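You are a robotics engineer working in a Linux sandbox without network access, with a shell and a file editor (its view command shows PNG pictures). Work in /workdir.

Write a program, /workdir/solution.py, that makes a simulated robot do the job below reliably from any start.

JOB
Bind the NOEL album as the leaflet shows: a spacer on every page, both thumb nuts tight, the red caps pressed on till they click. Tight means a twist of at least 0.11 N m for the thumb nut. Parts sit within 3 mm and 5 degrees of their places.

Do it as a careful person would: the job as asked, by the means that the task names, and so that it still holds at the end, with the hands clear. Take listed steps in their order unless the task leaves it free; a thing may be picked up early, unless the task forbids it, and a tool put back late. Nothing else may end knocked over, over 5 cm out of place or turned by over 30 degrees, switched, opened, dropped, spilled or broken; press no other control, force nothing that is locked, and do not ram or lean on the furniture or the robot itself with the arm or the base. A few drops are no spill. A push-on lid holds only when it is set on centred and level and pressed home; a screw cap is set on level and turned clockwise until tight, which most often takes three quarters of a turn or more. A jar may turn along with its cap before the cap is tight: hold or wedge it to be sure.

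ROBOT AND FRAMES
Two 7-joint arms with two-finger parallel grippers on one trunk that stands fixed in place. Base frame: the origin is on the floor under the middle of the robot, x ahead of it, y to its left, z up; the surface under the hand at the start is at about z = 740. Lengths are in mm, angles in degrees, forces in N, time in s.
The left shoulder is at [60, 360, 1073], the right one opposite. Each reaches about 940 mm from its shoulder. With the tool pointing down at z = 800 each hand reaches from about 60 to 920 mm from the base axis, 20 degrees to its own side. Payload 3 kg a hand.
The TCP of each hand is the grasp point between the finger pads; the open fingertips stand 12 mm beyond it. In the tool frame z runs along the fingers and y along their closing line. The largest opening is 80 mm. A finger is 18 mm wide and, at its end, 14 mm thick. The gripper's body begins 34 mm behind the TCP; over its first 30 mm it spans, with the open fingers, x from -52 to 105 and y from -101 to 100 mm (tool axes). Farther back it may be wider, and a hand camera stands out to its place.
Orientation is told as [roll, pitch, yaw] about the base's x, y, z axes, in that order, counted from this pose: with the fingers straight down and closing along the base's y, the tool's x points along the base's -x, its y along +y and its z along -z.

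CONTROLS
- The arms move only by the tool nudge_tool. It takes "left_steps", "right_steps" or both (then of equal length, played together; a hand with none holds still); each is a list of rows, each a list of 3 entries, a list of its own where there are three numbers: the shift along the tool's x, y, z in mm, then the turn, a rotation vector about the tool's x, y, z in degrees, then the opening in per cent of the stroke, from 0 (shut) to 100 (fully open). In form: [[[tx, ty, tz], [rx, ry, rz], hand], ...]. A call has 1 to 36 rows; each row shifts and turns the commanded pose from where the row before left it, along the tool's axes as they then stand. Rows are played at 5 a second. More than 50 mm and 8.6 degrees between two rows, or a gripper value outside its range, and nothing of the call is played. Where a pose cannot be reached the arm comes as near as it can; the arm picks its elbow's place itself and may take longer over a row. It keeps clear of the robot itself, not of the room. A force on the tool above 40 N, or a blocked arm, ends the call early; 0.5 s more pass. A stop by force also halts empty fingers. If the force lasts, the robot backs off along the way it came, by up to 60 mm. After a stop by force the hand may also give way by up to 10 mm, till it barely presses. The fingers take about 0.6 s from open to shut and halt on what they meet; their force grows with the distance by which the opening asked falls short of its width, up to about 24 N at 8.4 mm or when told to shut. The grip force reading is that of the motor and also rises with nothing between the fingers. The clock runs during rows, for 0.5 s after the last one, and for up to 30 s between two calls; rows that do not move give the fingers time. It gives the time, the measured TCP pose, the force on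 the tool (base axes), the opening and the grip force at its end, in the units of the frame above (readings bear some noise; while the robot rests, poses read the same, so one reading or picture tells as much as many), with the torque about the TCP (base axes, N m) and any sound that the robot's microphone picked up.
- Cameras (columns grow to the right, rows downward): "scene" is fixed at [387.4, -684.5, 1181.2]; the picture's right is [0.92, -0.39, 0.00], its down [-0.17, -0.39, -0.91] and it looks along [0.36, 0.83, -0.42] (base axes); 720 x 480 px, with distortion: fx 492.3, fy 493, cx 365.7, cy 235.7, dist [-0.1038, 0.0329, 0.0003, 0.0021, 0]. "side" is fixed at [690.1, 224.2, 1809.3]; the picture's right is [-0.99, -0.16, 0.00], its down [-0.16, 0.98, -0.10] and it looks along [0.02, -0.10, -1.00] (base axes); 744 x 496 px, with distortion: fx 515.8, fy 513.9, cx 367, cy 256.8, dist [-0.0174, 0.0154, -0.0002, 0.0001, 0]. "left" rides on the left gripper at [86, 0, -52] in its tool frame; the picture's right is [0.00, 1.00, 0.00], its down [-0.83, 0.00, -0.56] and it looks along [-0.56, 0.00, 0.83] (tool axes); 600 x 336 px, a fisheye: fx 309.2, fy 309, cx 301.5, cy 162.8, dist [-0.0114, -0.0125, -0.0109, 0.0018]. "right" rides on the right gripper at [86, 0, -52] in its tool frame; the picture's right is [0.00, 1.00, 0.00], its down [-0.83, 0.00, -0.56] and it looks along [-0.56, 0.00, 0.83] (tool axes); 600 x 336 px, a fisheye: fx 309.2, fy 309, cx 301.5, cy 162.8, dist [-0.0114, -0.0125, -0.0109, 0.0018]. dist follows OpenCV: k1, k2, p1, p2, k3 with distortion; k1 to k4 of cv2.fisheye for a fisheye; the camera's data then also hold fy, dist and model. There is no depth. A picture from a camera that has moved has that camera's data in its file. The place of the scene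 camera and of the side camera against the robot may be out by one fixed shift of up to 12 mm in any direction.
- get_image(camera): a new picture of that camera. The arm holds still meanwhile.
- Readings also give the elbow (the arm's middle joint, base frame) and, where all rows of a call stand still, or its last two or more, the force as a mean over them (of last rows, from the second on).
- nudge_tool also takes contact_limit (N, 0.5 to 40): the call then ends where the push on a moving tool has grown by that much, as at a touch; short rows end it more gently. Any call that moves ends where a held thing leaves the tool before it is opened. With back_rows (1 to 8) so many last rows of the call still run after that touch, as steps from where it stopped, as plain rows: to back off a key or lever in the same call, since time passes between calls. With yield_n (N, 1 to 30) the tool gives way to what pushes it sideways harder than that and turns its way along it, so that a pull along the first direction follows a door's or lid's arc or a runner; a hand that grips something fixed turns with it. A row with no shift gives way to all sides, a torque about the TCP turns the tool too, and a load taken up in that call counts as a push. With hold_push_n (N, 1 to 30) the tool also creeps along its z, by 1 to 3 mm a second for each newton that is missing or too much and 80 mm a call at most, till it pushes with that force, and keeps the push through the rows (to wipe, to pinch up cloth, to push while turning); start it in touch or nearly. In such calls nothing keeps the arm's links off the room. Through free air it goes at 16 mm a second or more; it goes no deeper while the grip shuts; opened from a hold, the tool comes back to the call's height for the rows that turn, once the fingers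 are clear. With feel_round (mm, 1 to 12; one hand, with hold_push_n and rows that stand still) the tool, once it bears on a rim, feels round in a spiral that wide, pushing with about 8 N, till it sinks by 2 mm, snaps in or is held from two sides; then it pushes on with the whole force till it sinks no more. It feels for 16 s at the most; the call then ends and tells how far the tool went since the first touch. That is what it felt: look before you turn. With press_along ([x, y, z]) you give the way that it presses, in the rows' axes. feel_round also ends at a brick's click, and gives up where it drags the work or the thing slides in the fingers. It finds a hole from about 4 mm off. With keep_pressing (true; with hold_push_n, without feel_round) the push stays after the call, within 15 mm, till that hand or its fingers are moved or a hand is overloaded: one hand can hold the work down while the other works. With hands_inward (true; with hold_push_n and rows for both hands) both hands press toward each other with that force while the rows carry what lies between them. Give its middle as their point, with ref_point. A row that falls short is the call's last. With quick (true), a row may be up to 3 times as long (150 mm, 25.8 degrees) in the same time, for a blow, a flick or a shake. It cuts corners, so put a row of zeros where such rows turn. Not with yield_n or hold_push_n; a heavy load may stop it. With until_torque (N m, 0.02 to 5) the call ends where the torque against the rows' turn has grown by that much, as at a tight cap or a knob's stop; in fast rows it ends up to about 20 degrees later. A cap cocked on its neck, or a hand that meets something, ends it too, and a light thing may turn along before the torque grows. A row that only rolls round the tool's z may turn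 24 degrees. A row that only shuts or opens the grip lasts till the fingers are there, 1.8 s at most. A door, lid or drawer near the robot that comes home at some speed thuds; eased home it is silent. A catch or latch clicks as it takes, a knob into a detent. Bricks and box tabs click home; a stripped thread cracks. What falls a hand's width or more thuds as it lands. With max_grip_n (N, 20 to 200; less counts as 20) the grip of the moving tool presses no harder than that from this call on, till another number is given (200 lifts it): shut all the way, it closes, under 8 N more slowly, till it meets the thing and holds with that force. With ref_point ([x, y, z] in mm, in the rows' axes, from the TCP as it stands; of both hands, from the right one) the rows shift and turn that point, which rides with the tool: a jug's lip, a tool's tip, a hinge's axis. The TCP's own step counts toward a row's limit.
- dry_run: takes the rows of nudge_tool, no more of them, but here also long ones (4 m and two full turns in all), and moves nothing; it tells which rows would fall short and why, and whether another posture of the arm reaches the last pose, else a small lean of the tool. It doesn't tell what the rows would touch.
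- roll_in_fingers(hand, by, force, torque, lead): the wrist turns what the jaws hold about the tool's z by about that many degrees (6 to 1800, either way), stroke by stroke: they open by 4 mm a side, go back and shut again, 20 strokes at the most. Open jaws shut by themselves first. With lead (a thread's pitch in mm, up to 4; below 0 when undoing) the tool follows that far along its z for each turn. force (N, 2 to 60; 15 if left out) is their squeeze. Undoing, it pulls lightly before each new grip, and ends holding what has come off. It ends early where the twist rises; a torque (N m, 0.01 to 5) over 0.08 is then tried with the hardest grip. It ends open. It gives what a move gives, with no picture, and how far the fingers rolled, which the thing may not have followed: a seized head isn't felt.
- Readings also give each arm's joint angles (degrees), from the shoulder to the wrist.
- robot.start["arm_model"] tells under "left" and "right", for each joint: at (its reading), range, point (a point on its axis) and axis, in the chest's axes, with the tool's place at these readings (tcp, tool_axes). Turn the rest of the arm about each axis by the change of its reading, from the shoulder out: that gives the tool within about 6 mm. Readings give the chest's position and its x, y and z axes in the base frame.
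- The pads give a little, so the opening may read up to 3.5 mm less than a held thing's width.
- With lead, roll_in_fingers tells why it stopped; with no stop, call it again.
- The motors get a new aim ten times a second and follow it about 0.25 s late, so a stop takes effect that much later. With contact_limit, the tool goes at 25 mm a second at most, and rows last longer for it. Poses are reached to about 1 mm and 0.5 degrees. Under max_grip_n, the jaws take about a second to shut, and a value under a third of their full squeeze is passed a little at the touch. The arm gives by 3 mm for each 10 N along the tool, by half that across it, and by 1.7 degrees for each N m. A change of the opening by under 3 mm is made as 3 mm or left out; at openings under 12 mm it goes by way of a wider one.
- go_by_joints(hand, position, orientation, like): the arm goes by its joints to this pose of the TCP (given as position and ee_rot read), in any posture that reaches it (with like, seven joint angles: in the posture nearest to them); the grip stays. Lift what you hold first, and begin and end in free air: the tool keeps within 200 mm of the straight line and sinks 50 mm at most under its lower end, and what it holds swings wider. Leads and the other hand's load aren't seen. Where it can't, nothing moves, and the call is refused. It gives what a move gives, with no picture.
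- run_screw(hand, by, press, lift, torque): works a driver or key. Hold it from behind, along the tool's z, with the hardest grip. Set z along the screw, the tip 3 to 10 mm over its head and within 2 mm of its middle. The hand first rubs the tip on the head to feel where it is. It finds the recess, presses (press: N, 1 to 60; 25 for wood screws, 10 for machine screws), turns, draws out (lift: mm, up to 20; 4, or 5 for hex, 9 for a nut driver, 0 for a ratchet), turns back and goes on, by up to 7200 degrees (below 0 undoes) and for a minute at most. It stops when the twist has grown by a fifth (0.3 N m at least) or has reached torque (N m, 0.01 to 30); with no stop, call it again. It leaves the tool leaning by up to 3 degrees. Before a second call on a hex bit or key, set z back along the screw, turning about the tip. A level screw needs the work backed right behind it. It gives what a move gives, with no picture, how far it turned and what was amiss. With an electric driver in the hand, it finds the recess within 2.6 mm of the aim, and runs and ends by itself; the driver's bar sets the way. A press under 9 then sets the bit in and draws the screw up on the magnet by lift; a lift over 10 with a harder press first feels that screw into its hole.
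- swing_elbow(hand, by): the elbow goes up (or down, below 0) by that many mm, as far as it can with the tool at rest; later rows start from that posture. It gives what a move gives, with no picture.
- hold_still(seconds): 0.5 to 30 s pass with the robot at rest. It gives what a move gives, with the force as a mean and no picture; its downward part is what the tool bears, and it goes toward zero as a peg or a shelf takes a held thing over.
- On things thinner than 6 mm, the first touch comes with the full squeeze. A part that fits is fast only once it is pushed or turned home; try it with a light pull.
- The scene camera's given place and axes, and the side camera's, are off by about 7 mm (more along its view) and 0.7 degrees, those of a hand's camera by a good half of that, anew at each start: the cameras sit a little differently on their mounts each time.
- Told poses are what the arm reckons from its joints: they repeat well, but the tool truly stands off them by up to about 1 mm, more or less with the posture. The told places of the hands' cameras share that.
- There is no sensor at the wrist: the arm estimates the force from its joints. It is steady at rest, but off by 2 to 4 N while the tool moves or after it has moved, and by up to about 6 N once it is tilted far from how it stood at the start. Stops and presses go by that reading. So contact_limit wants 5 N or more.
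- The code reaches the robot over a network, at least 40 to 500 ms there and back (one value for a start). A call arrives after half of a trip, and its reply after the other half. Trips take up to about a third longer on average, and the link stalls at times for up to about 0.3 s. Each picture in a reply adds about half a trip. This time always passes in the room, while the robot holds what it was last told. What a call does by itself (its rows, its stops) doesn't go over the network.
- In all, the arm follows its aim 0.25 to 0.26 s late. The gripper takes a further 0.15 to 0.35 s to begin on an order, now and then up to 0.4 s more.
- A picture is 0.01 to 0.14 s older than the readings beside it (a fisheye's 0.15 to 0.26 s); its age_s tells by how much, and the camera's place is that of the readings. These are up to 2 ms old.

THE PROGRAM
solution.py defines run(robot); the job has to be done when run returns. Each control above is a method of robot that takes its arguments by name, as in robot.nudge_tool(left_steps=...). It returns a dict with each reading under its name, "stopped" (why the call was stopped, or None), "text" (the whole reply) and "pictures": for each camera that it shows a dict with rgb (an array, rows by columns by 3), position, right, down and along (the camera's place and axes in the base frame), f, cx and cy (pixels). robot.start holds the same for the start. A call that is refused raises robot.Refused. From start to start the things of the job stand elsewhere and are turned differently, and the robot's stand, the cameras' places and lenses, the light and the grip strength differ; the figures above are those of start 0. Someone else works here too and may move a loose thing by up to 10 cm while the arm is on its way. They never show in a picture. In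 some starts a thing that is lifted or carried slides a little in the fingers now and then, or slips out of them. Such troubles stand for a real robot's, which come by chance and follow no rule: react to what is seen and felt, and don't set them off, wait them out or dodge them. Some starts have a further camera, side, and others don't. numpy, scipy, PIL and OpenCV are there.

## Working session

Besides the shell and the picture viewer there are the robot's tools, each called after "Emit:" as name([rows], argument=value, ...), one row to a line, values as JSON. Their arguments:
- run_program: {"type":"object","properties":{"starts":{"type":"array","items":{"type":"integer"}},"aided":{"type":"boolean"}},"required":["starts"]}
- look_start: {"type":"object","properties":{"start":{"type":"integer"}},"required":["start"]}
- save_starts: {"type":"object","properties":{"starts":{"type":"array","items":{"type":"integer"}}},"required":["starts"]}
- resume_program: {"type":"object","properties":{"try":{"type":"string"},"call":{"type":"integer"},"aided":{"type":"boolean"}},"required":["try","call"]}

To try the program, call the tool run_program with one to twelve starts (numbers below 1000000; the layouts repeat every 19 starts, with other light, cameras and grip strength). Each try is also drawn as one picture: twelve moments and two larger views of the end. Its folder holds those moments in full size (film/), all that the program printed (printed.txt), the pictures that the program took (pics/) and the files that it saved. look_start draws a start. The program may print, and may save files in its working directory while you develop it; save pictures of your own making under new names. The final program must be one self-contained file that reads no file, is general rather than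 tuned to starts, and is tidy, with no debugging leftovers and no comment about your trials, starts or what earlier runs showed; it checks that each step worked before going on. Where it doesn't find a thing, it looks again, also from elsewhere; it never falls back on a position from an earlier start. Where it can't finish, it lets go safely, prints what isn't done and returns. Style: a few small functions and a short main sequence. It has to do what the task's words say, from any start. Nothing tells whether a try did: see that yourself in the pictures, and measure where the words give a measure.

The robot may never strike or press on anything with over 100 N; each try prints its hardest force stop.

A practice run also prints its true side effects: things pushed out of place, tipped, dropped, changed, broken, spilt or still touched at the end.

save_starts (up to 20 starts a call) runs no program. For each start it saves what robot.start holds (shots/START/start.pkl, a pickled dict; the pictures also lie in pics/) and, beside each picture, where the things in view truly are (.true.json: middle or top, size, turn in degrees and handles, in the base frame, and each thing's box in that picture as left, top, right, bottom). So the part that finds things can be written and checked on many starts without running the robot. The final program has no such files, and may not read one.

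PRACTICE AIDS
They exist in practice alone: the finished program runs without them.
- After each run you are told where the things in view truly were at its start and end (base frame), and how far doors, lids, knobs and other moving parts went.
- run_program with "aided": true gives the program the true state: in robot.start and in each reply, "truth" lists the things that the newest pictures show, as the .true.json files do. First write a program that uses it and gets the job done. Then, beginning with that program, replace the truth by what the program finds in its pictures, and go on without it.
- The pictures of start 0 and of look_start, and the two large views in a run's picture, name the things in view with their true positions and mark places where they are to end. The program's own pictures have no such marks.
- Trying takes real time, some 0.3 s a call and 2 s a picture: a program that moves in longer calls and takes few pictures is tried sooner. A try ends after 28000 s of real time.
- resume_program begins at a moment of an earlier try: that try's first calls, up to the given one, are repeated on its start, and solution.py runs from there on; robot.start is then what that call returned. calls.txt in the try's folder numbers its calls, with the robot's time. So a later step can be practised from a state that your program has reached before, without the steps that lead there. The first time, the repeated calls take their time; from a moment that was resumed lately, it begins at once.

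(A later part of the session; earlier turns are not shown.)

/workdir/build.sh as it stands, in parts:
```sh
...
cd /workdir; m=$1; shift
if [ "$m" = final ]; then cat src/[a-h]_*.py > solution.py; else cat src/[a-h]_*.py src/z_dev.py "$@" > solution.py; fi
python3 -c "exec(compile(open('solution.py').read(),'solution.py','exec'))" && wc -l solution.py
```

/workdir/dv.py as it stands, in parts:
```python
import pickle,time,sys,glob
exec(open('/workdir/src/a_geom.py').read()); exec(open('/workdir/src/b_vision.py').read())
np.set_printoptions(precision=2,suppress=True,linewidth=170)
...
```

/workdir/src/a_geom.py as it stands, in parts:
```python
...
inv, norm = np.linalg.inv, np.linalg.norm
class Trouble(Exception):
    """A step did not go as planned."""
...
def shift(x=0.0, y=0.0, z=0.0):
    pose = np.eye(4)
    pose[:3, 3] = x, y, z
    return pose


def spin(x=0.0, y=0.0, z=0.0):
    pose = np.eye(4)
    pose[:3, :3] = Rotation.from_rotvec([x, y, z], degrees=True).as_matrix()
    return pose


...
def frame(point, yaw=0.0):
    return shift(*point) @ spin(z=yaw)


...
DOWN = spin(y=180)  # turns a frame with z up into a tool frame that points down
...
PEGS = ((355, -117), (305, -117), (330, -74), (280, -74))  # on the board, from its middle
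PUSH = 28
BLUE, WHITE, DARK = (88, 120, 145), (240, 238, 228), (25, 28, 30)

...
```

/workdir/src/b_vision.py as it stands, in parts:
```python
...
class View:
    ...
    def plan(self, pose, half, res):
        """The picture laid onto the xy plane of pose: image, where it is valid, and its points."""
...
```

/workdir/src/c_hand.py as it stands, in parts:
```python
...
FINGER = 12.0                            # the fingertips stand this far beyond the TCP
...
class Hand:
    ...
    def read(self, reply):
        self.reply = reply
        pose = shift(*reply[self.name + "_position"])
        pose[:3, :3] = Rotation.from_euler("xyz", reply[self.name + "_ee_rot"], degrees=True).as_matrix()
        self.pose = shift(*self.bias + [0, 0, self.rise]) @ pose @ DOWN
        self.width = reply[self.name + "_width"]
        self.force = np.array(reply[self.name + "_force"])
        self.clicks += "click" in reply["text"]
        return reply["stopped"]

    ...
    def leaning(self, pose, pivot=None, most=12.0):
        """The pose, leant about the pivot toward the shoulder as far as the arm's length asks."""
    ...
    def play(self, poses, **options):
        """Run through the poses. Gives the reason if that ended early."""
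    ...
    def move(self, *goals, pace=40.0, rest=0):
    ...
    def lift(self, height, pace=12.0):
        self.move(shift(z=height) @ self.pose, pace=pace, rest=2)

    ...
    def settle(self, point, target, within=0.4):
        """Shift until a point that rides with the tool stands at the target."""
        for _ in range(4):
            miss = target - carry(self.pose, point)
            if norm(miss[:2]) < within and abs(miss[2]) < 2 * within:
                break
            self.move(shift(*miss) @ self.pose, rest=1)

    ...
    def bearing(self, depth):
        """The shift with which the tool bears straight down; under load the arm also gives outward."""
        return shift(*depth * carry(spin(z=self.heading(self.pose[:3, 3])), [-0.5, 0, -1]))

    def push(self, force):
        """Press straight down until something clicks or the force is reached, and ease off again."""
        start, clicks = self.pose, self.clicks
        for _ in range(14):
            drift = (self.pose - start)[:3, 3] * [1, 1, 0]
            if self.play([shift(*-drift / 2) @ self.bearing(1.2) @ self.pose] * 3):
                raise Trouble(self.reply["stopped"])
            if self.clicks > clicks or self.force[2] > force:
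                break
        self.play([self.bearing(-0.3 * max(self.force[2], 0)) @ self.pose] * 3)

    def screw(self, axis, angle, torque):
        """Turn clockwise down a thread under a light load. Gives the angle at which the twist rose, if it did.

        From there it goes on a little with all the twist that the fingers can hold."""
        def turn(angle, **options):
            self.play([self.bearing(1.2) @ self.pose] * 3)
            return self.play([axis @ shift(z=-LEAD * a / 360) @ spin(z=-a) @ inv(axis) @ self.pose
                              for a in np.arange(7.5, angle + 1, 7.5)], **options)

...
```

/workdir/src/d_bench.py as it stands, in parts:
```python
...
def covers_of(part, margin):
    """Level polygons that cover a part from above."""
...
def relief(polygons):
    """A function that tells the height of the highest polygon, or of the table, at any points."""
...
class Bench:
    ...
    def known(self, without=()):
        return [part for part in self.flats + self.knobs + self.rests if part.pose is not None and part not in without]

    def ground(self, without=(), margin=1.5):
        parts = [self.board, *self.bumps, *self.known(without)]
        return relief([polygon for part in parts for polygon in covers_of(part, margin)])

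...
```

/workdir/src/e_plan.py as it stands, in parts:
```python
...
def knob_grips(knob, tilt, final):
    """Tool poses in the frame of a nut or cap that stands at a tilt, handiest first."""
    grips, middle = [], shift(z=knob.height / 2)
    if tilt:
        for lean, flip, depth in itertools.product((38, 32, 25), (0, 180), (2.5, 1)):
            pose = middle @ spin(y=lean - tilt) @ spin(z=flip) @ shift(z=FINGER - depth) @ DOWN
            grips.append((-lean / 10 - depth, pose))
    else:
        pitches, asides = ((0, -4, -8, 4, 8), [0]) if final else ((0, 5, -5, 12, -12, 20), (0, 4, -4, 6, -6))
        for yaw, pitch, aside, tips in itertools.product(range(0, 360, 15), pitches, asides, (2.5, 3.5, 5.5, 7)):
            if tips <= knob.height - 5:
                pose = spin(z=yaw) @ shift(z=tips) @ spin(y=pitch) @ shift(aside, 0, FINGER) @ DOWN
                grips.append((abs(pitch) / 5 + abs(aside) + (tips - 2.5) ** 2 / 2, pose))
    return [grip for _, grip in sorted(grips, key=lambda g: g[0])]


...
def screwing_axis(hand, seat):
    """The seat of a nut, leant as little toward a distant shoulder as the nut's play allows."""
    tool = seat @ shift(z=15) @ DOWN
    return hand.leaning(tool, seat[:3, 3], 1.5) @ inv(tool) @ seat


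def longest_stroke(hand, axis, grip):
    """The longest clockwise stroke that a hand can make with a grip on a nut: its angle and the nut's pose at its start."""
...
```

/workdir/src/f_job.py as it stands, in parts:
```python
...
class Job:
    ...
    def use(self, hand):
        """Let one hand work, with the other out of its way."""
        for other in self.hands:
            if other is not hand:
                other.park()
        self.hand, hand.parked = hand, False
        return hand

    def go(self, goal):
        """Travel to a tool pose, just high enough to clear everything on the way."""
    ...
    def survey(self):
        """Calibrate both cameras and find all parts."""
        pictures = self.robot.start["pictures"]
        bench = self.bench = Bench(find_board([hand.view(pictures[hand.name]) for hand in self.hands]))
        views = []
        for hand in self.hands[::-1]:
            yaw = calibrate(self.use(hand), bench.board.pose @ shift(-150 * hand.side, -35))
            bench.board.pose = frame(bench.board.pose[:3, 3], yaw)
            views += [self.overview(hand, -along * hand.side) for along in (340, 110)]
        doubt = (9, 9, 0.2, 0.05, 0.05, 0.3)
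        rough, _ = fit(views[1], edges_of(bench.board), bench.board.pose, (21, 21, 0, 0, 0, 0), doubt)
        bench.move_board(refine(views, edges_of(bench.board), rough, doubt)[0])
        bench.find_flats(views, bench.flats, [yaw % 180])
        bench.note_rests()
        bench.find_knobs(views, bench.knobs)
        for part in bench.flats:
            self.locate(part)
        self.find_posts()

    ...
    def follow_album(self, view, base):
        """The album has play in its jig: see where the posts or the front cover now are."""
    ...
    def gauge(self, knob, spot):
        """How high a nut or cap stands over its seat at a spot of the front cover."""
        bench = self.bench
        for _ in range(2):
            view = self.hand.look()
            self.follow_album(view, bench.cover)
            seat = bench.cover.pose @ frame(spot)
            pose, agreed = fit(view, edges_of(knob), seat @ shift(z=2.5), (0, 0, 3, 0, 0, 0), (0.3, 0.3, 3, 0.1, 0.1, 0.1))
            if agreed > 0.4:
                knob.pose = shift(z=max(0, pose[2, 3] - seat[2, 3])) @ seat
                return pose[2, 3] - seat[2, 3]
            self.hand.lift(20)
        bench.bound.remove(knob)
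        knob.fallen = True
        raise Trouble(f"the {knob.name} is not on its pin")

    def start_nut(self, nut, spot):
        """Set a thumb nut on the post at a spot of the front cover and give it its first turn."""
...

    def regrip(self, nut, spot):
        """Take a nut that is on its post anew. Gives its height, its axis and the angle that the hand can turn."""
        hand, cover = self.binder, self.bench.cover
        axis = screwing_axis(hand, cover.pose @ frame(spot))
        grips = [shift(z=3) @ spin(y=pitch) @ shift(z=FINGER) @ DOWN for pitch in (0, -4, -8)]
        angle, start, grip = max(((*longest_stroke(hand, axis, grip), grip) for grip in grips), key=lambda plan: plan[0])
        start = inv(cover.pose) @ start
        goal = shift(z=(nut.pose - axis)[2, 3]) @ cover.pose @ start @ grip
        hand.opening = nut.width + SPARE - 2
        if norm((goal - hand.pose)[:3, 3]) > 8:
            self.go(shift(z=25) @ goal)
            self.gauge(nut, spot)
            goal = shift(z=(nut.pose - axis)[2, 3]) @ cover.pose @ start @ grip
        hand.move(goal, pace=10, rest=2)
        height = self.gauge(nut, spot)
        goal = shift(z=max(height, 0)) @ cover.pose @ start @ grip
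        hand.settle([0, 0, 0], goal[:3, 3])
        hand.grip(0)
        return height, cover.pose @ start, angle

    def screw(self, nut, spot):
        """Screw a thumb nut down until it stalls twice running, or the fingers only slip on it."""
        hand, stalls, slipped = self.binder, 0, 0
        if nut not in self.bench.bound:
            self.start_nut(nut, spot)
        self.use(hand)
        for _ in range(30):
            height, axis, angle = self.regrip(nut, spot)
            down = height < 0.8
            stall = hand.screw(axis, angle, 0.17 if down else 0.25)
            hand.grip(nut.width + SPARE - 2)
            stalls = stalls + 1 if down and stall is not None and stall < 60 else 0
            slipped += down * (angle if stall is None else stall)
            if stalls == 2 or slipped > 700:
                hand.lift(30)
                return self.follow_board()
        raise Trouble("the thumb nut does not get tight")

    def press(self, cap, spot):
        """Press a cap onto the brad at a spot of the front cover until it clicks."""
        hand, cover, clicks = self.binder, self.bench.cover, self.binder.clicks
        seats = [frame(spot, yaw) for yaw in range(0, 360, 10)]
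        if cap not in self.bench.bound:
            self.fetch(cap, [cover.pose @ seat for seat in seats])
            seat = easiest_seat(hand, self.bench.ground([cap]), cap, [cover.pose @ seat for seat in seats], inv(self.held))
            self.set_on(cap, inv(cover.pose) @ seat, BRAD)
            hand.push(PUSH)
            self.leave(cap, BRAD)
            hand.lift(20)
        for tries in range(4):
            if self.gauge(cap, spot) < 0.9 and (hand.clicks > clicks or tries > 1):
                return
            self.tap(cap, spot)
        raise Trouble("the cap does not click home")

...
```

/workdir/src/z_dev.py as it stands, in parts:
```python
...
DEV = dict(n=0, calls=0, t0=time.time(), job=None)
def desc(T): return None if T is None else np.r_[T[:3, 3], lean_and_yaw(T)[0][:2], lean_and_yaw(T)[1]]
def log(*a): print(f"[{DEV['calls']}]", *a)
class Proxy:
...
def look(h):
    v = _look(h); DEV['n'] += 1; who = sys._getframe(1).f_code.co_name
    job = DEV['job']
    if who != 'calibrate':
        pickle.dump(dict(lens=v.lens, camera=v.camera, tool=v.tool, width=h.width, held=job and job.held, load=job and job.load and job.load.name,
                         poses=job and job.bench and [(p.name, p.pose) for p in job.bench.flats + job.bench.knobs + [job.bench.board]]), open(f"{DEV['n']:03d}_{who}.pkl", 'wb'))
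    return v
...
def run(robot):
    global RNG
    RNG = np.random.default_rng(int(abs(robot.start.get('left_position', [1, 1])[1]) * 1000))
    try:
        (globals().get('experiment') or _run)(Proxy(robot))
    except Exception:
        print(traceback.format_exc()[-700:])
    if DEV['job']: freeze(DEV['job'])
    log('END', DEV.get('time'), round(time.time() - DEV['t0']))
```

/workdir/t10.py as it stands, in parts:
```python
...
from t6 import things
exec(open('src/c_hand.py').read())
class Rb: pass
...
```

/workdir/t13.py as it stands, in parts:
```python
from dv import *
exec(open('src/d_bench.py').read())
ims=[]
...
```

```bash
cd /workdir && cut -c1-170 runs/014_start1/printed.txt | head -330 | awk 'NR<=170'
```

```text
[331] thaw runs/012_start1/state_331.pkl ['stopped', 'text', 'time', 'left_position', 'left_ee_rot']
[333]   #81 follow_board [ 1.07 -0.21 -0.3   0.01 -0.04  0.09] 0.96
[333]   follow_board [749.8   34.89 746.     0.     0.   -89.9 ]
[333] label left t=595.6 real=5
[335]   #82 measure_flat [ 0.45  0.29  0.68  0.07  0.   -0.19] 0.88
[335] pick label left 
[340]   #83 measure_held_flat [ 0.93 -0.06 -0.99  0.03 -0.39 -0.04] 0.88
[340] thread label front cover left 
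[342]   #84 measure_held_flat [ 0.12  0.09  0.06  0.08 -0.03  0.04] 0.86
[342]   #84 trace [-0.33  0.31  0.    0.3 ] 0.85
[348]   stop stopped in row 8 (left hand): the force on the tool changed by as much as was asked; the commanded pose now li
[349]   #85 measure_held_flat [-0.19 -0.14 -0.19 -0.04  0.16 -0.13] 0.82
[352]   #86 measure_seated [-0.6   0.24 -1.13  0.   -0.03 -0.14] 0.8
[352] press cap left t=621.0 real=42
[355]   #87 knob [ 592.68 -278.65  739.75   -0.      0.      0.  ] was [ 591.55 -278.74  740.  ]
[355] pick cap right 
[357]   stop stopped in row 7 (right hand): the force on the tool changed by as much as was asked; the commanded pose now l
Mishap: the fingers met something beside the cap
[357] recover right 
[361]   #88 follow_board [-3.1  -1.44 -0.39  0.01  0.03  0.05] 0.93
[361]   follow_board [748.35  37.99 746.     0.     0.   -89.84]
[361] press cap right t=644.3 real=64
[363]   #89 knob [ 592.61 -278.22  739.65    0.      0.      0.  ] was [ 592.68 -278.65  739.75]
[363] pick cap right 
[367]   #90 measure_held_knob [ 0.25  0.65 -0.   -0.    0.    0.  ] 0.66
[368] put right 
[370]   #91 measure_held_knob [ 0.17  0.03 -0.    0.    0.    0.  ] 0.69
[376]   #92 knob None was [628.48  -7.34 746.  ]
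[380]   located cap [644.77 -81.09 746.     0.     0.     0.  ] near [628.48  -7.34 746.  ]
[382]   #95 knob [644.39 -82.01 745.63   0.     0.     0.  ] was [644.77 -81.09 746.  ]
[382] pick cap left 
[386]   #96 measure_held_knob [ 0.29 -0.21 -0.    0.    0.    0.  ] 0.7
[389]   #97 measure_held_knob [-0.12  0.22 -0.    0.    0.01  0.  ] 0.64
[389]   #97 trace [-0.8  -0.35  0.   -0.3 ] 0.62
[391]   #98 measure_held_knob [-0.26  0.14 -0.    0.    0.    0.  ] 0.64
[392]   stop stopped in row 8 (left hand): the force on the tool changed by as much as was asked; the commanded pose now li
[392]   set_on [0.78 0.59 1.42]
[393]       [809.6  106.95 795.76] [ 0.2 -1.9  4.2]
[394]       [809.3  106.95 795.76] [ 2.2 -2.5  5.7]
[395]       [809.3  106.95 795.66] [ 0.5 -1.8  8.8]
[396]       [809.4  106.85 795.56] [ 0.  -1.6 10.2]
[397]       [809.7  106.75 795.56] [-0.2 -1.5 11.6]
[398]       [809.5  106.55 795.56] [ 0.5 -1.6 12.8]
[399]       [809.3  106.45 795.36] [ 0.2 -1.5 14.2]
[400]       [809.4  106.65 795.36] [ 0.1 -2.3 15.6]
[401]       [809.8  106.55 795.26] [-0.6 -1.1 17.2]
[402]       [809.8  106.65 795.26] [ 0.2 -2.2 19.8]
[403]       [809.3  106.45 795.16] [ 0.6 -1.3 21.3]
[404]   SOUND heard: snap
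[404]       [809.4  106.75 794.36] [-1.1 -2.1 21.5]
[405]       [809.3  106.65 794.36] [ 0.4 -1.5 22.5]
[406]       [809.2  106.55 794.26] [-0.3 -1.2 24.1]
[407]       [810.2  106.35 794.16] [-5.7 -1.8 14.9]
[407]   push [810.2  106.35 794.16] F [-5.7 -1.8 14.9] clicks 0
Mishap: the left hand fell short of its goal
[409] recover left 
[413]   #99 follow_board [ 3.09  1.53 -0.22  0.01 -0.03 -0.06] 0.97
[413]   follow_board [749.9   34.91 746.     0.     0.   -89.91]
[413] press cap left t=735.2 real=190
[414]   #100 trace [-0.05 -0.1   0.    0.7 ] 0.54
[414]   #100 gauge [ 0.01  0.04 -2.42 -0.    0.    0.  ] 0.64
[414]   gauge 0.08
[414] tap cap left 
[416]   stop stopped in row 7 (left hand): the force on the tool changed by as much as was asked; the commanded pose now li
[417]       [810.39 107.   802.26] [-0.2 -1.3  3.2]
[418]       [809.89 107.1  802.26] [ 1.4 -1.2  4.8]
[419]       [809.49 107.3  802.26] [ 1.1 -2.4  7.3]
[420]       [809.39 107.4  802.16] [ 0.4 -2.3  8.8]
[421]       [809.49 107.4  802.06] [-0.3 -0.5 10.6]
[422]       [809.59 107.5  802.06] [-0.8 -1.6 12. ]
[423]       [809.59 107.4  802.06] [ 0.3 -0.5 13. ]
[424]       [809.59 107.4  802.06] [-0.2 -0.3 14.4]
[425]       [809.79 107.3  801.96] [-1.4  0.2 17.6]
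[426]       [809.79 107.4  801.96] [-0.1 -1.7 17.9]
[427]       [809.79 107.4  801.96] [-0.7 -1.6 19.2]
[428]       [809.79 107.4  801.86] [ 1.6 -1.9 21. ]
[429]       [809.59 107.4  801.86] [ 0.8 -1.7 22.6]
[430]       [809.59 107.5  801.86] [ 0.2 -1.4 24.1]
[431]       [810.49 107.2  801.96] [-2.8  0.4 15.7]
[431]   push [810.49 107.2  801.96] F [-2.8  0.4 15.7] clicks 0
Mishap: the left hand fell short of its goal
[432] recover left 
[436]   #101 follow_board [ 0.31 -0.03 -0.28  0.01 -0.04 -0.  ] 0.96
[436]   follow_board [749.87  34.6  746.     0.     0.   -89.91]
[436] press cap left t=769.4 real=248
[437]   #102 trace [-0.03 -0.47  0.    0.3 ] 0.52
[437]   #102 gauge [ 0.01  0.03 -2.29 -0.    0.    0.  ] 0.65
[437]   gauge 0.21
[437] tap cap left 
[439]   stop stopped in row 7 (left hand): the force on the tool changed by as much as was asked; the commanded pose now li
[440]       [809.67 107.72 802.16] [ 2.2 -0.8  3. ]
[441]       [809.77 107.72 802.06] [ 0.6 -0.3  4.7]
[442]       [809.47 107.72 802.06] [ 2.2 -0.4  7.7]
[443]       [809.37 107.62 801.96] [ 1.5 -0.1  9.1]
[444]       [809.37 107.72 801.96] [ 0.6 -1.1  9.6]
[445]       [809.57 107.82 801.96] [ 0.2 -0.9 11.1]
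[446]       [809.57 107.92 801.86] [ 1.4 -1.2 12. ]
[447]       [809.67 107.92 801.86] [ 0.9 -0.8 13.6]
[448]       [809.97 108.02 801.76] [-0.5 -0.4 16.6]
[449]       [809.87 108.02 801.76] [ 1.2 -0.8 17.9]
[450]       [809.97 108.02 801.76] [ 0.8 -0.6 19.3]
[451]       [809.67 108.02 801.66] [ 2.7 -0.9 20.7]
[452]       [809.47 108.02 801.66] [ 2.1 -0.7 22.2]
[453]       [809.37 108.02 801.66] [ 1.5 -0.5 23.8]
[454]       [809.97 108.02 801.86] [-1.6 -2.  15.6]
[454]   push [809.97 108.02 801.86] F [-1.6 -2.  15.6] clicks 0
Mishap: the left hand fell short of its goal
[455] recover left 
[459]   #103 follow_board [-0.08 -0.28 -0.27  0.01 -0.04 -0.03] 0.96
[459]   follow_board [749.58  34.67 746.     0.     0.   -89.93]
[459] press cap left t=803.4 real=299
[460]   #104 trace [-0.35 -0.28  0.   -0.  ] 0.54
[460]   #104 gauge [ 0.01  0.05 -2.71 -0.    0.    0.  ] 0.64
[460]   gauge -0.21
[460] tap cap left 
[462]   stop stopped in row 7 (left hand): the force on the tool changed by as much as was asked; the commanded pose now li
[463]       [809.03 107.8  802.36] [ 1.  -1.4  4.1]
[464]       [809.03 107.8  802.26] [-0.2 -1.   5.9]
[465]       [809.03 107.7  802.26] [-0.1 -0.7  8. ]
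[466]       [809.03 107.8  802.16] [-0.5 -1.9  9.2]
[467]       [809.23 107.9  802.16] [-1.1 -1.7 10.7]
[468]       [809.13 108.   802.16] [ 0.5 -2.  12. ]
[469]       [809.03 108.   802.06] [ 0.  -1.7 13.4]
[470]       [809.13 108.   802.06] [-0.6 -1.5 15. ]
[471]       [809.13 108.   801.96] [ 0.6 -1.6 18. ]
[472]       [809.03 108.   801.96] [ 0.2 -1.4 19.5]
[473]       [809.03 108.   801.96] [-0.5 -1.1 21. ]
[474]       [809.23 108.   801.86] [-1.2 -0.8 22.4]
[475]       [809.13 108.   801.86] [ 0.5 -1.1 23.6]
[476]       [809.13 107.9  801.86] [-0.1 -0.9 25.1]
[477]       [809.83 107.8  802.16] [-2.9  1.3 16.7]
[477]   push [809.83 107.8  802.16] F [-2.9  1.3 16.7] clicks 0
Mishap: the left hand fell short of its goal
[478] recover left 
[482]   #105 follow_board [-0.41  0.21 -0.24  0.01 -0.04  0.03] 0.96
[482]   follow_board [749.79  35.08 746.     0.     0.   -89.9 ]
[482] press cap left t=837.5 real=351
[483]   #106 trace [-0.24 -0.45  0.    1.  ] 0.54
[483]   #106 gauge [ 0.01  0.04 -2.54 -0.    0.    0.  ] 0.68
[483]   gauge -0.04
[483] tap cap left 
[485]   stop stopped in row 7 (left hand): the force on the tool changed by as much as was asked; the commanded pose now li
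[486]       [809.78 107.77 802.26] [-0.4 -2.1  3.2]
[487]       [809.48 107.77 802.26] [ 0.7 -1.9  4.5]
[488]       [809.48 107.77 802.16] [-0.5 -1.3  7.3]
[489]       [809.18 107.87 802.16] [ 1.8 -3.   8.5]
[490]       [809.28 107.97 802.06] [ 1.4 -3.  10.1]
[491]       [809.28 107.97 802.06] [ 1.  -2.9 11.7]
[492]       [809.28 107.97 801.96] [ 0.2 -2.5 13.2]
[493]       [809.08 107.97 801.96] [ 2.2 -2.8 14.4]
[494]       [808.98 107.97 801.86] [ 0.9 -2.2 17.5]
[495]       [809.08 107.97 801.86] [ 0.  -1.9 19.1]
[496]       [809.18 107.97 801.86] [-0.7 -1.6 20.7]
[497]       [808.98 107.97 801.76] [ 0.6 -1.9 21.6]
[498]       [808.98 107.97 801.76] [ 0.  -1.6 23.1]
[499]       [809.08 107.97 801.76] [-0.6 -1.4 24.6]
[500]       [809.78 107.87 801.96] [-3.   0.1 14.9]
[500]   push [809.78 107.87 801.96] F [-3.   0.1 14.9] clicks 0
Mishap: the left hand fell short of its goal
[501] recover left 
[505]   #107 follow_board [ 0.21 -0.35 -0.26  0.01 -0.04 -0.03] 0.96
[505]   follow_board [749.45  34.87 746.     0.     0.   -89.93]
[505] press cap left t=871.9 real=408
[506]   #108 trace [ 0.18 -0.54  0.    0.  ] 0.54
[506]   #108 gauge [ 0.01  0.04 -2.57 -0.    0.    0.  ] 0.65
[506]   gauge -0.07
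[506] tap cap left 
[508]   stop stopped in row 6 (left hand): the force on the tool changed by as much as was asked; the commanded pose now li
[509]       [809.07 108.3  802.46] [ 0.4 -1.7  3.3]
[510]       [809.17 108.3  802.46] [-1.1 -1.3  5.4]
```

```bash
cd /workdir && wc -l runs/014_start1/printed.txt; grep -n "Mishap\|SOUND\|^\[[0-9]*\] \(press\|screw\|label\|tap\|recover\)" runs/014_start1/printed.txt | cut -c1-140
```

```text
497 runs/014_start1/printed.txt
4:[333] label left t=595.6 real=5
14:[352] press cap left t=621.0 real=42
18:Mishap: the fingers met something beside the cap
19:[357] recover right 
22:[361] press cap right t=644.3 real=64
49:[404]   SOUND heard: snap
55:Mishap: the left hand fell short of its goal
56:[409] recover left 
59:[413] press cap left t=735.2 real=190
63:[414] tap cap left 
81:Mishap: the left hand fell short of its goal
82:[432] recover left 
85:[436] press cap left t=769.4 real=248
89:[437] tap cap left 
107:Mishap: the left hand fell short of its goal
108:[455] recover left 
111:[459] press cap left t=803.4 real=299
115:[460] tap cap left 
133:Mishap: the left hand fell short of its goal
134:[478] recover left 
137:[482] press cap left t=837.5 real=351
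141:[483] tap cap left 
159:Mishap: the left hand fell short of its goal
160:[501] recover left 
163:[505] press cap left t=871.9 real=408
167:[506] tap cap left 
185:Mishap: the left hand fell short of its goal
186:[524] recover left 
189:[528] press cap left t=905.9 real=462
193:[529] tap cap left 
211:Mishap: the left hand fell short of its goal
212:[547] press cap left t=932.0 real=513
235:[585] tap cap left 
247:[598]   SOUND heard: snap
254:Mishap: the left hand fell short of its goal
255:[603] recover left 
258:[607] press cap left t=1017.8 real=626
262:[608] tap cap left 
280:Mishap: the left hand fell short of its goal
281:[626] recover left 
284:[630] press cap left t=1051.6 real=676
288:[631] tap cap left 
306:Mishap: the left hand fell short of its goal
307:[649] recover left 
310:[653] press cap left t=1085.5 real=728
314:[654] tap cap left 
332:Mishap: the left hand fell short of its goal
333:[672] recover left 
336:[676] press cap left t=1119.4 real=781
340:[677] tap cap left 
358:Mishap: the left hand fell short of its goal
359:[695] recover left 
362:[699] press cap left t=1152.9 real=833
366:[700] tap cap left 
384:Mishap: the left hand fell short of its goal
385:[718] recover left 
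388:[722] press cap left t=1186.6 real=884
392:[723] tap cap left 
410:Mishap: the left hand fell short of its goal
411:[741] recover left 
414:[745] press cap left t=1220.4 real=934
418:[746] tap cap left 
436:Mishap: the left hand fell short of its goal
437:[764] screw thumb nut left t=1246.1 real=984
```

```bash
cd /workdir && sed -n '212,254p;437,456p' runs/014_start1/printed.txt | cut -c1-130; python3 dv.py 014 3 0.8 90 91 92 95 98 100
```

```text
[547] press cap left t=932.0 real=513
[550]   #111 knob [ 651.58 -366.83  745.76    0.      0.      0.05] was [ 653.41 -368.05  746.  ]
[550] pick cap right 
[555]   #112 measure_held_knob [-0.22  1.14 -0.    0.    0.    0.  ] 0.66
[556] put right 
[558]   #113 measure_held_knob [-0.1  -0.11 -0.    0.    0.    0.  ] 0.54
[564]   #114 knob [632.27   2.43 745.53   0.     0.     0.05] was [629.66   4.8  746.  ]
[564] pick cap left 
[568]   #115 measure_held_knob [ 0.21  0.45 -0.    0.    0.    0.  ] 0.76
[571]   #116 measure_held_knob [-0.    0.05 -0.    0.    0.01  0.  ] 0.72
[571]   #116 trace [-0.11  0.65  0.    0.  ] 0.61
[576]   #117 measure_held_knob [-0.05 -0.15 -0.    0.    0.01  0.  ] 0.73
[577]   stop stopped in row 7 (left hand): the force on the tool changed by as much as was asked; the commanded pose now li
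[577]   set_on [0.86 0.36 3.21]
[578]       [810.36  65.27 797.29] [ 2.3 -2.4  1. ]
[579]       [809.56  65.67 796.69] [ 2.8 -3.4  1.5]
[580]       [809.96  65.97 795.59] [ 2.4 -3.4  3. ]
[581]       [809.66  65.87 795.49] [ 3.2 -4.1  4.7]
[582]       [809.66  65.97 795.49] [ 1.3 -3.9  3.7]
[582]   push [809.66  65.97 795.49] F [ 1.3 -3.9  3.7] clicks 0
[585]   #118 trace [-0.29 -0.96  0.   -0.7 ] 0.62
[585]   #118 gauge [ 0.16 -0.06 -1.21 -0.    0.01  0.  ] 0.57
[585]   gauge 1.29
[585] tap cap left 
[587]   stop stopped in row 7 (left hand): the force on the tool changed by as much as was asked; the commanded pose now li
[588]       [809.12  66.05 803.05] [ 1.2 -2.1  3.3]
[589]       [808.62  66.45 802.95] [ 1.1 -2.7  5.4]
[590]       [808.72  66.35 802.85] [ 0.7 -1.8  6.9]
[591]       [808.82  66.55 802.75] [ 0.6 -2.4  8.2]
[592]       [808.32  66.45 802.95] [ 1.1 -1.6  9.6]
[593]       [808.12  66.45 802.85] [ 1.5 -2.6 10.7]
[594]       [808.02  66.55 802.85] [ 1.  -2.3 12.1]
[595]       [808.12  66.65 802.75] [ 0.5 -2.  13.6]
[596]       [808.62  66.65 802.55] [-0.7 -1.7 16.6]
[597]       [808.62  66.25 802.45] [ 0.1 -0.7 17.8]
[598]   SOUND heard: snap
[598]       [808.42  66.45 801.75] [ 0.  -2.  18.6]
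[599]       [808.42  66.45 801.75] [-0.1 -2.1 19.7]
[600]       [808.62  66.45 801.75] [-0.7 -1.8 21.3]
[601]       [808.62  66.45 801.65] [-0.2 -1.7 23.5]
[602]       [809.62  66.25 801.85] [-2.6 -0.2 15.2]
[602]   push [809.62  66.25 801.85] F [-2.6 -0.2 15.2] clicks 0
Mishap: the left hand fell short of its goal
[764] screw thumb nut left t=1246.1 real=984
[767]   #133 knob [ 686.24 -344.67  746.35    0.     -0.      0.05] was [ 688.72 -346.58  746.  ]
[767] pick thumb nut right 
[771]   #134 measure_held_knob [-0.09 -0.13  0.   -0.   -0.   -0.  ] 0.92
[772] put right 
[774]   #135 measure_held_knob [-0.57  0.06  0.   -0.   -0.   -0.  ] 0.85
[780]   #136 knob [633.3    3.07 746.31  -0.    -0.01   0.05] was [629.8    4.75 746.  ]
[780] pick thumb nut left 
[784]   #137 measure_held_knob [ 0.06  0.    0.    0.   -0.01 -0.  ] 0.89
[787]   #138 measure_held_knob [-0.05  0.26 -0.    0.   -0.    0.  ] 0.8
[787]   #138 trace [-0.24  0.51  0.   -0.6 ] 0.56
[789]   #139 measure_held_knob [-0.04 -0.1   0.    0.   -0.   -0.  ] 0.83
[790]   stop stopped in row 9 (left hand): the force on the tool changed by as much as was asked; the commanded pose now li
[790]   set_on [-0.02  0.09  4.12]
[793]   screw 127.5 0.25 stall None F [-0.2 -1.7  3.5]
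[797]   #140 trace [0.26 0.   0.   0.3 ] 0.53
[797]   #140 gauge [ 0.03 -0.28  1.46  0.    0.   -0.  ] 0.69
[797]   gauge 3.96
[805]   screw 270 0.25 stall None F [-2.6  0.9  4.3]
[809]   #141 trace [-0.44  0.44  0.    0.3 ] 0.54
```

View /workdir/v/a.png

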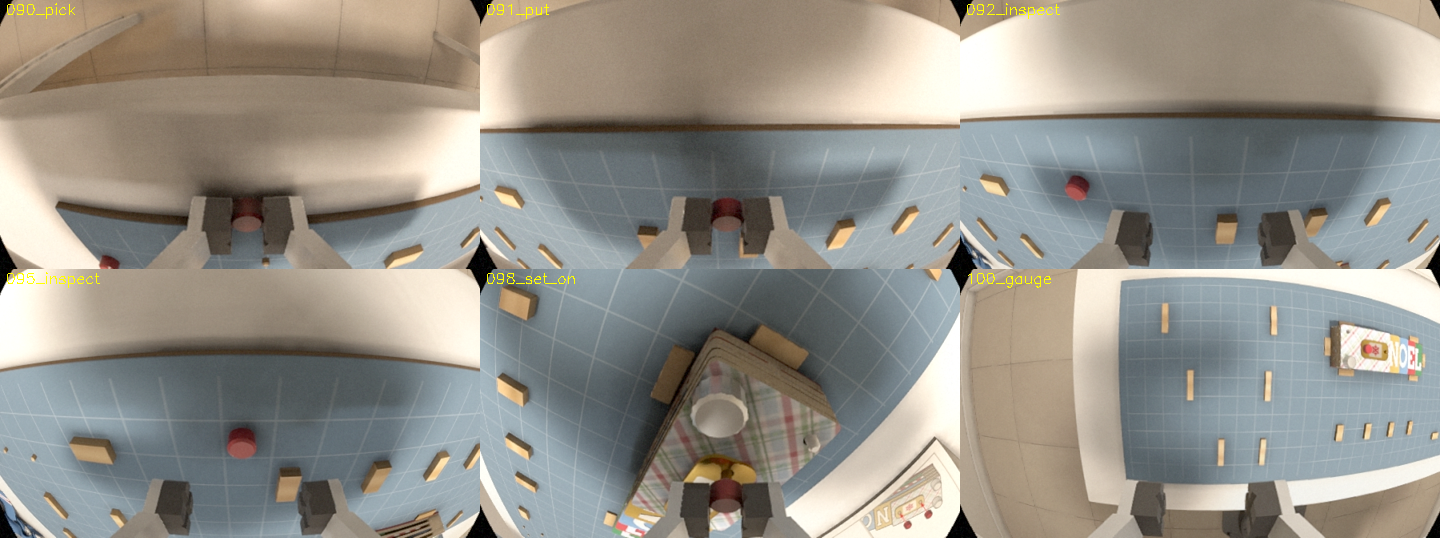

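```bash
cd /workdir && cat > ed.py <<'E'
def sub(path, old, new, count=1):
    path='/workdir/src/'+path; s=open(path).read(); assert old in s, (path, old[:60]); open(path,'w').write(s.replace(old,new,count))
def swap(path, start, end, new):
    path='/workdir/src/'+path; s=open(path).read(); a=s.index(start); b=s.index(end,a+1) if end else len(s); open(path,'w').write(s[:a]+new+s[b:])
E
python3 - <<'E'
from ed import *
sub('c_hand.py','self.clicks += "click" in reply["text"]','self.clicks += any(sound in reply["text"] for sound in ("snap", "click"))')
swap('c_hand.py','    def push(','    def screw(','''    def push(self, force):
        """Press straight down until something clicks or the force is reached, and ease off again."""
        start, clicks, asked = self.pose[:3, 3], self.clicks, np.zeros(3)
        for _ in range(18):
            change = shift(*(start - self.pose[:3, 3]) * [0.5, 0.5, 0]) @ self.bearing(2)
            asked += change[:3, 3]
            if self.play([change @ self.pose] * 3):
                raise Trouble(self.reply["stopped"])
            if self.clicks > clicks or self.force[2] > force:
                break
        strain = start + asked - self.pose[:3, 3]
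        self.play([shift(*-share * strain) @ self.pose for share in (0.25, 0.5, 0.75, 1, 1)])

''')
sub('a_geom.py',"PUSH = 28\n","")
sub('f_job.py',"hand.push(PUSH)","hand.push(28)")
sub('f_job.py',"slipped > 700","slipped > 900")
sub('f_job.py','''        bench = self.bench
        for _ in range(2):
            view = self.hand.look()
            self.follow_album(view''','''        bench, hand = self.bench, self.use(self.binder)
        if norm((hand.pose - knob.pose)[:3, 3]) > 50:
            hand.opening = 30
            self.go(hand.leaning(bench.cover.pose @ frame(spot) @ shift(z=45) @ DOWN))
        for _ in range(2):
            view = hand.look()
            self.follow_album(view''')
sub('f_job.py','''            self.hand.lift(20)
        bench.bound.remove''','''            hand.lift(20)
        bench.bound.remove''')
swap('f_job.py','    def regrip(','    def screw(','''    def regrip(self, nut, spot):
        """Take a nut that is on its post anew. Gives its height, its axis and the angle that the hand can turn."""
        hand, cover = self.binder, self.bench.cover
        axis = screwing_axis(hand, cover.pose @ frame(spot))
        grips = [shift(z=3) @ spin(y=pitch) @ shift(z=FINGER) @ DOWN for pitch in (0, -4, -8)]
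        angle, start, grip = max(((*longest_stroke(hand, axis, grip), grip) for grip in grips), key=lambda plan: plan[0])
        start = inv(cover.pose) @ start
        hand.move(shift(z=(nut.pose - axis)[2, 3]) @ cover.pose @ start @ grip, pace=10, rest=2)
        height = self.gauge(nut, spot)
        hand.settle([0, 0, 0], (shift(z=max(height, 0)) @ cover.pose @ start @ grip)[:3, 3])
        hand.grip(0)
        return height, cover.pose @ start, angle

''')
sub('f_job.py','''            self.start_nut(nut, spot)
        self.use(hand)
''','''            self.start_nut(nut, spot)
        else:
            self.gauge(nut, spot)
''')
sub('d_bench.py','''        parts = [self.board, *self.bumps, *self.known(without)]
        return relief([polygon for part in parts for polygon in covers_of(part, margin)])''','''        parts = self.bumps + self.known(without)
        return relief(covers_of(self.board, 2 * margin) + [polygon for part in parts for polygon in covers_of(part, margin)])''')
sub('e_plan.py','(0, 4, -4, 6, -6)','(0, 3, -3, 5.5, -5.5)')
sub('z_dev.py','''def log(*a): print(f"[{DEV['calls']}]", *a)''','''import builtins
def log(*a):
    with open('log.txt', 'a') as f: builtins.print(f"[{DEV['calls']}]", *a, file=f)
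def print(*a): log(*a); builtins.print(f"[{DEV['calls']}]", *[str(x)[:300] for x in a])''')
sub('z_dev.py',"        print(traceback.format_exc()[-700:])","        log(traceback.format_exc()); builtins.print(traceback.format_exc()[-400:])")
E
grep -n "hand.opening" src/f_job.py; ./build.sh dev
```

```text
103:        hand.opening = part.width + SPARE if isinstance(part, Flat) else 45
121:        hand.opening = part.width + SPARE
215:        hand.grip(max(hand.opening, hand.width + 10))
343:            hand.opening = 30
423:        hand.opening = 0
1702 solution.py
```

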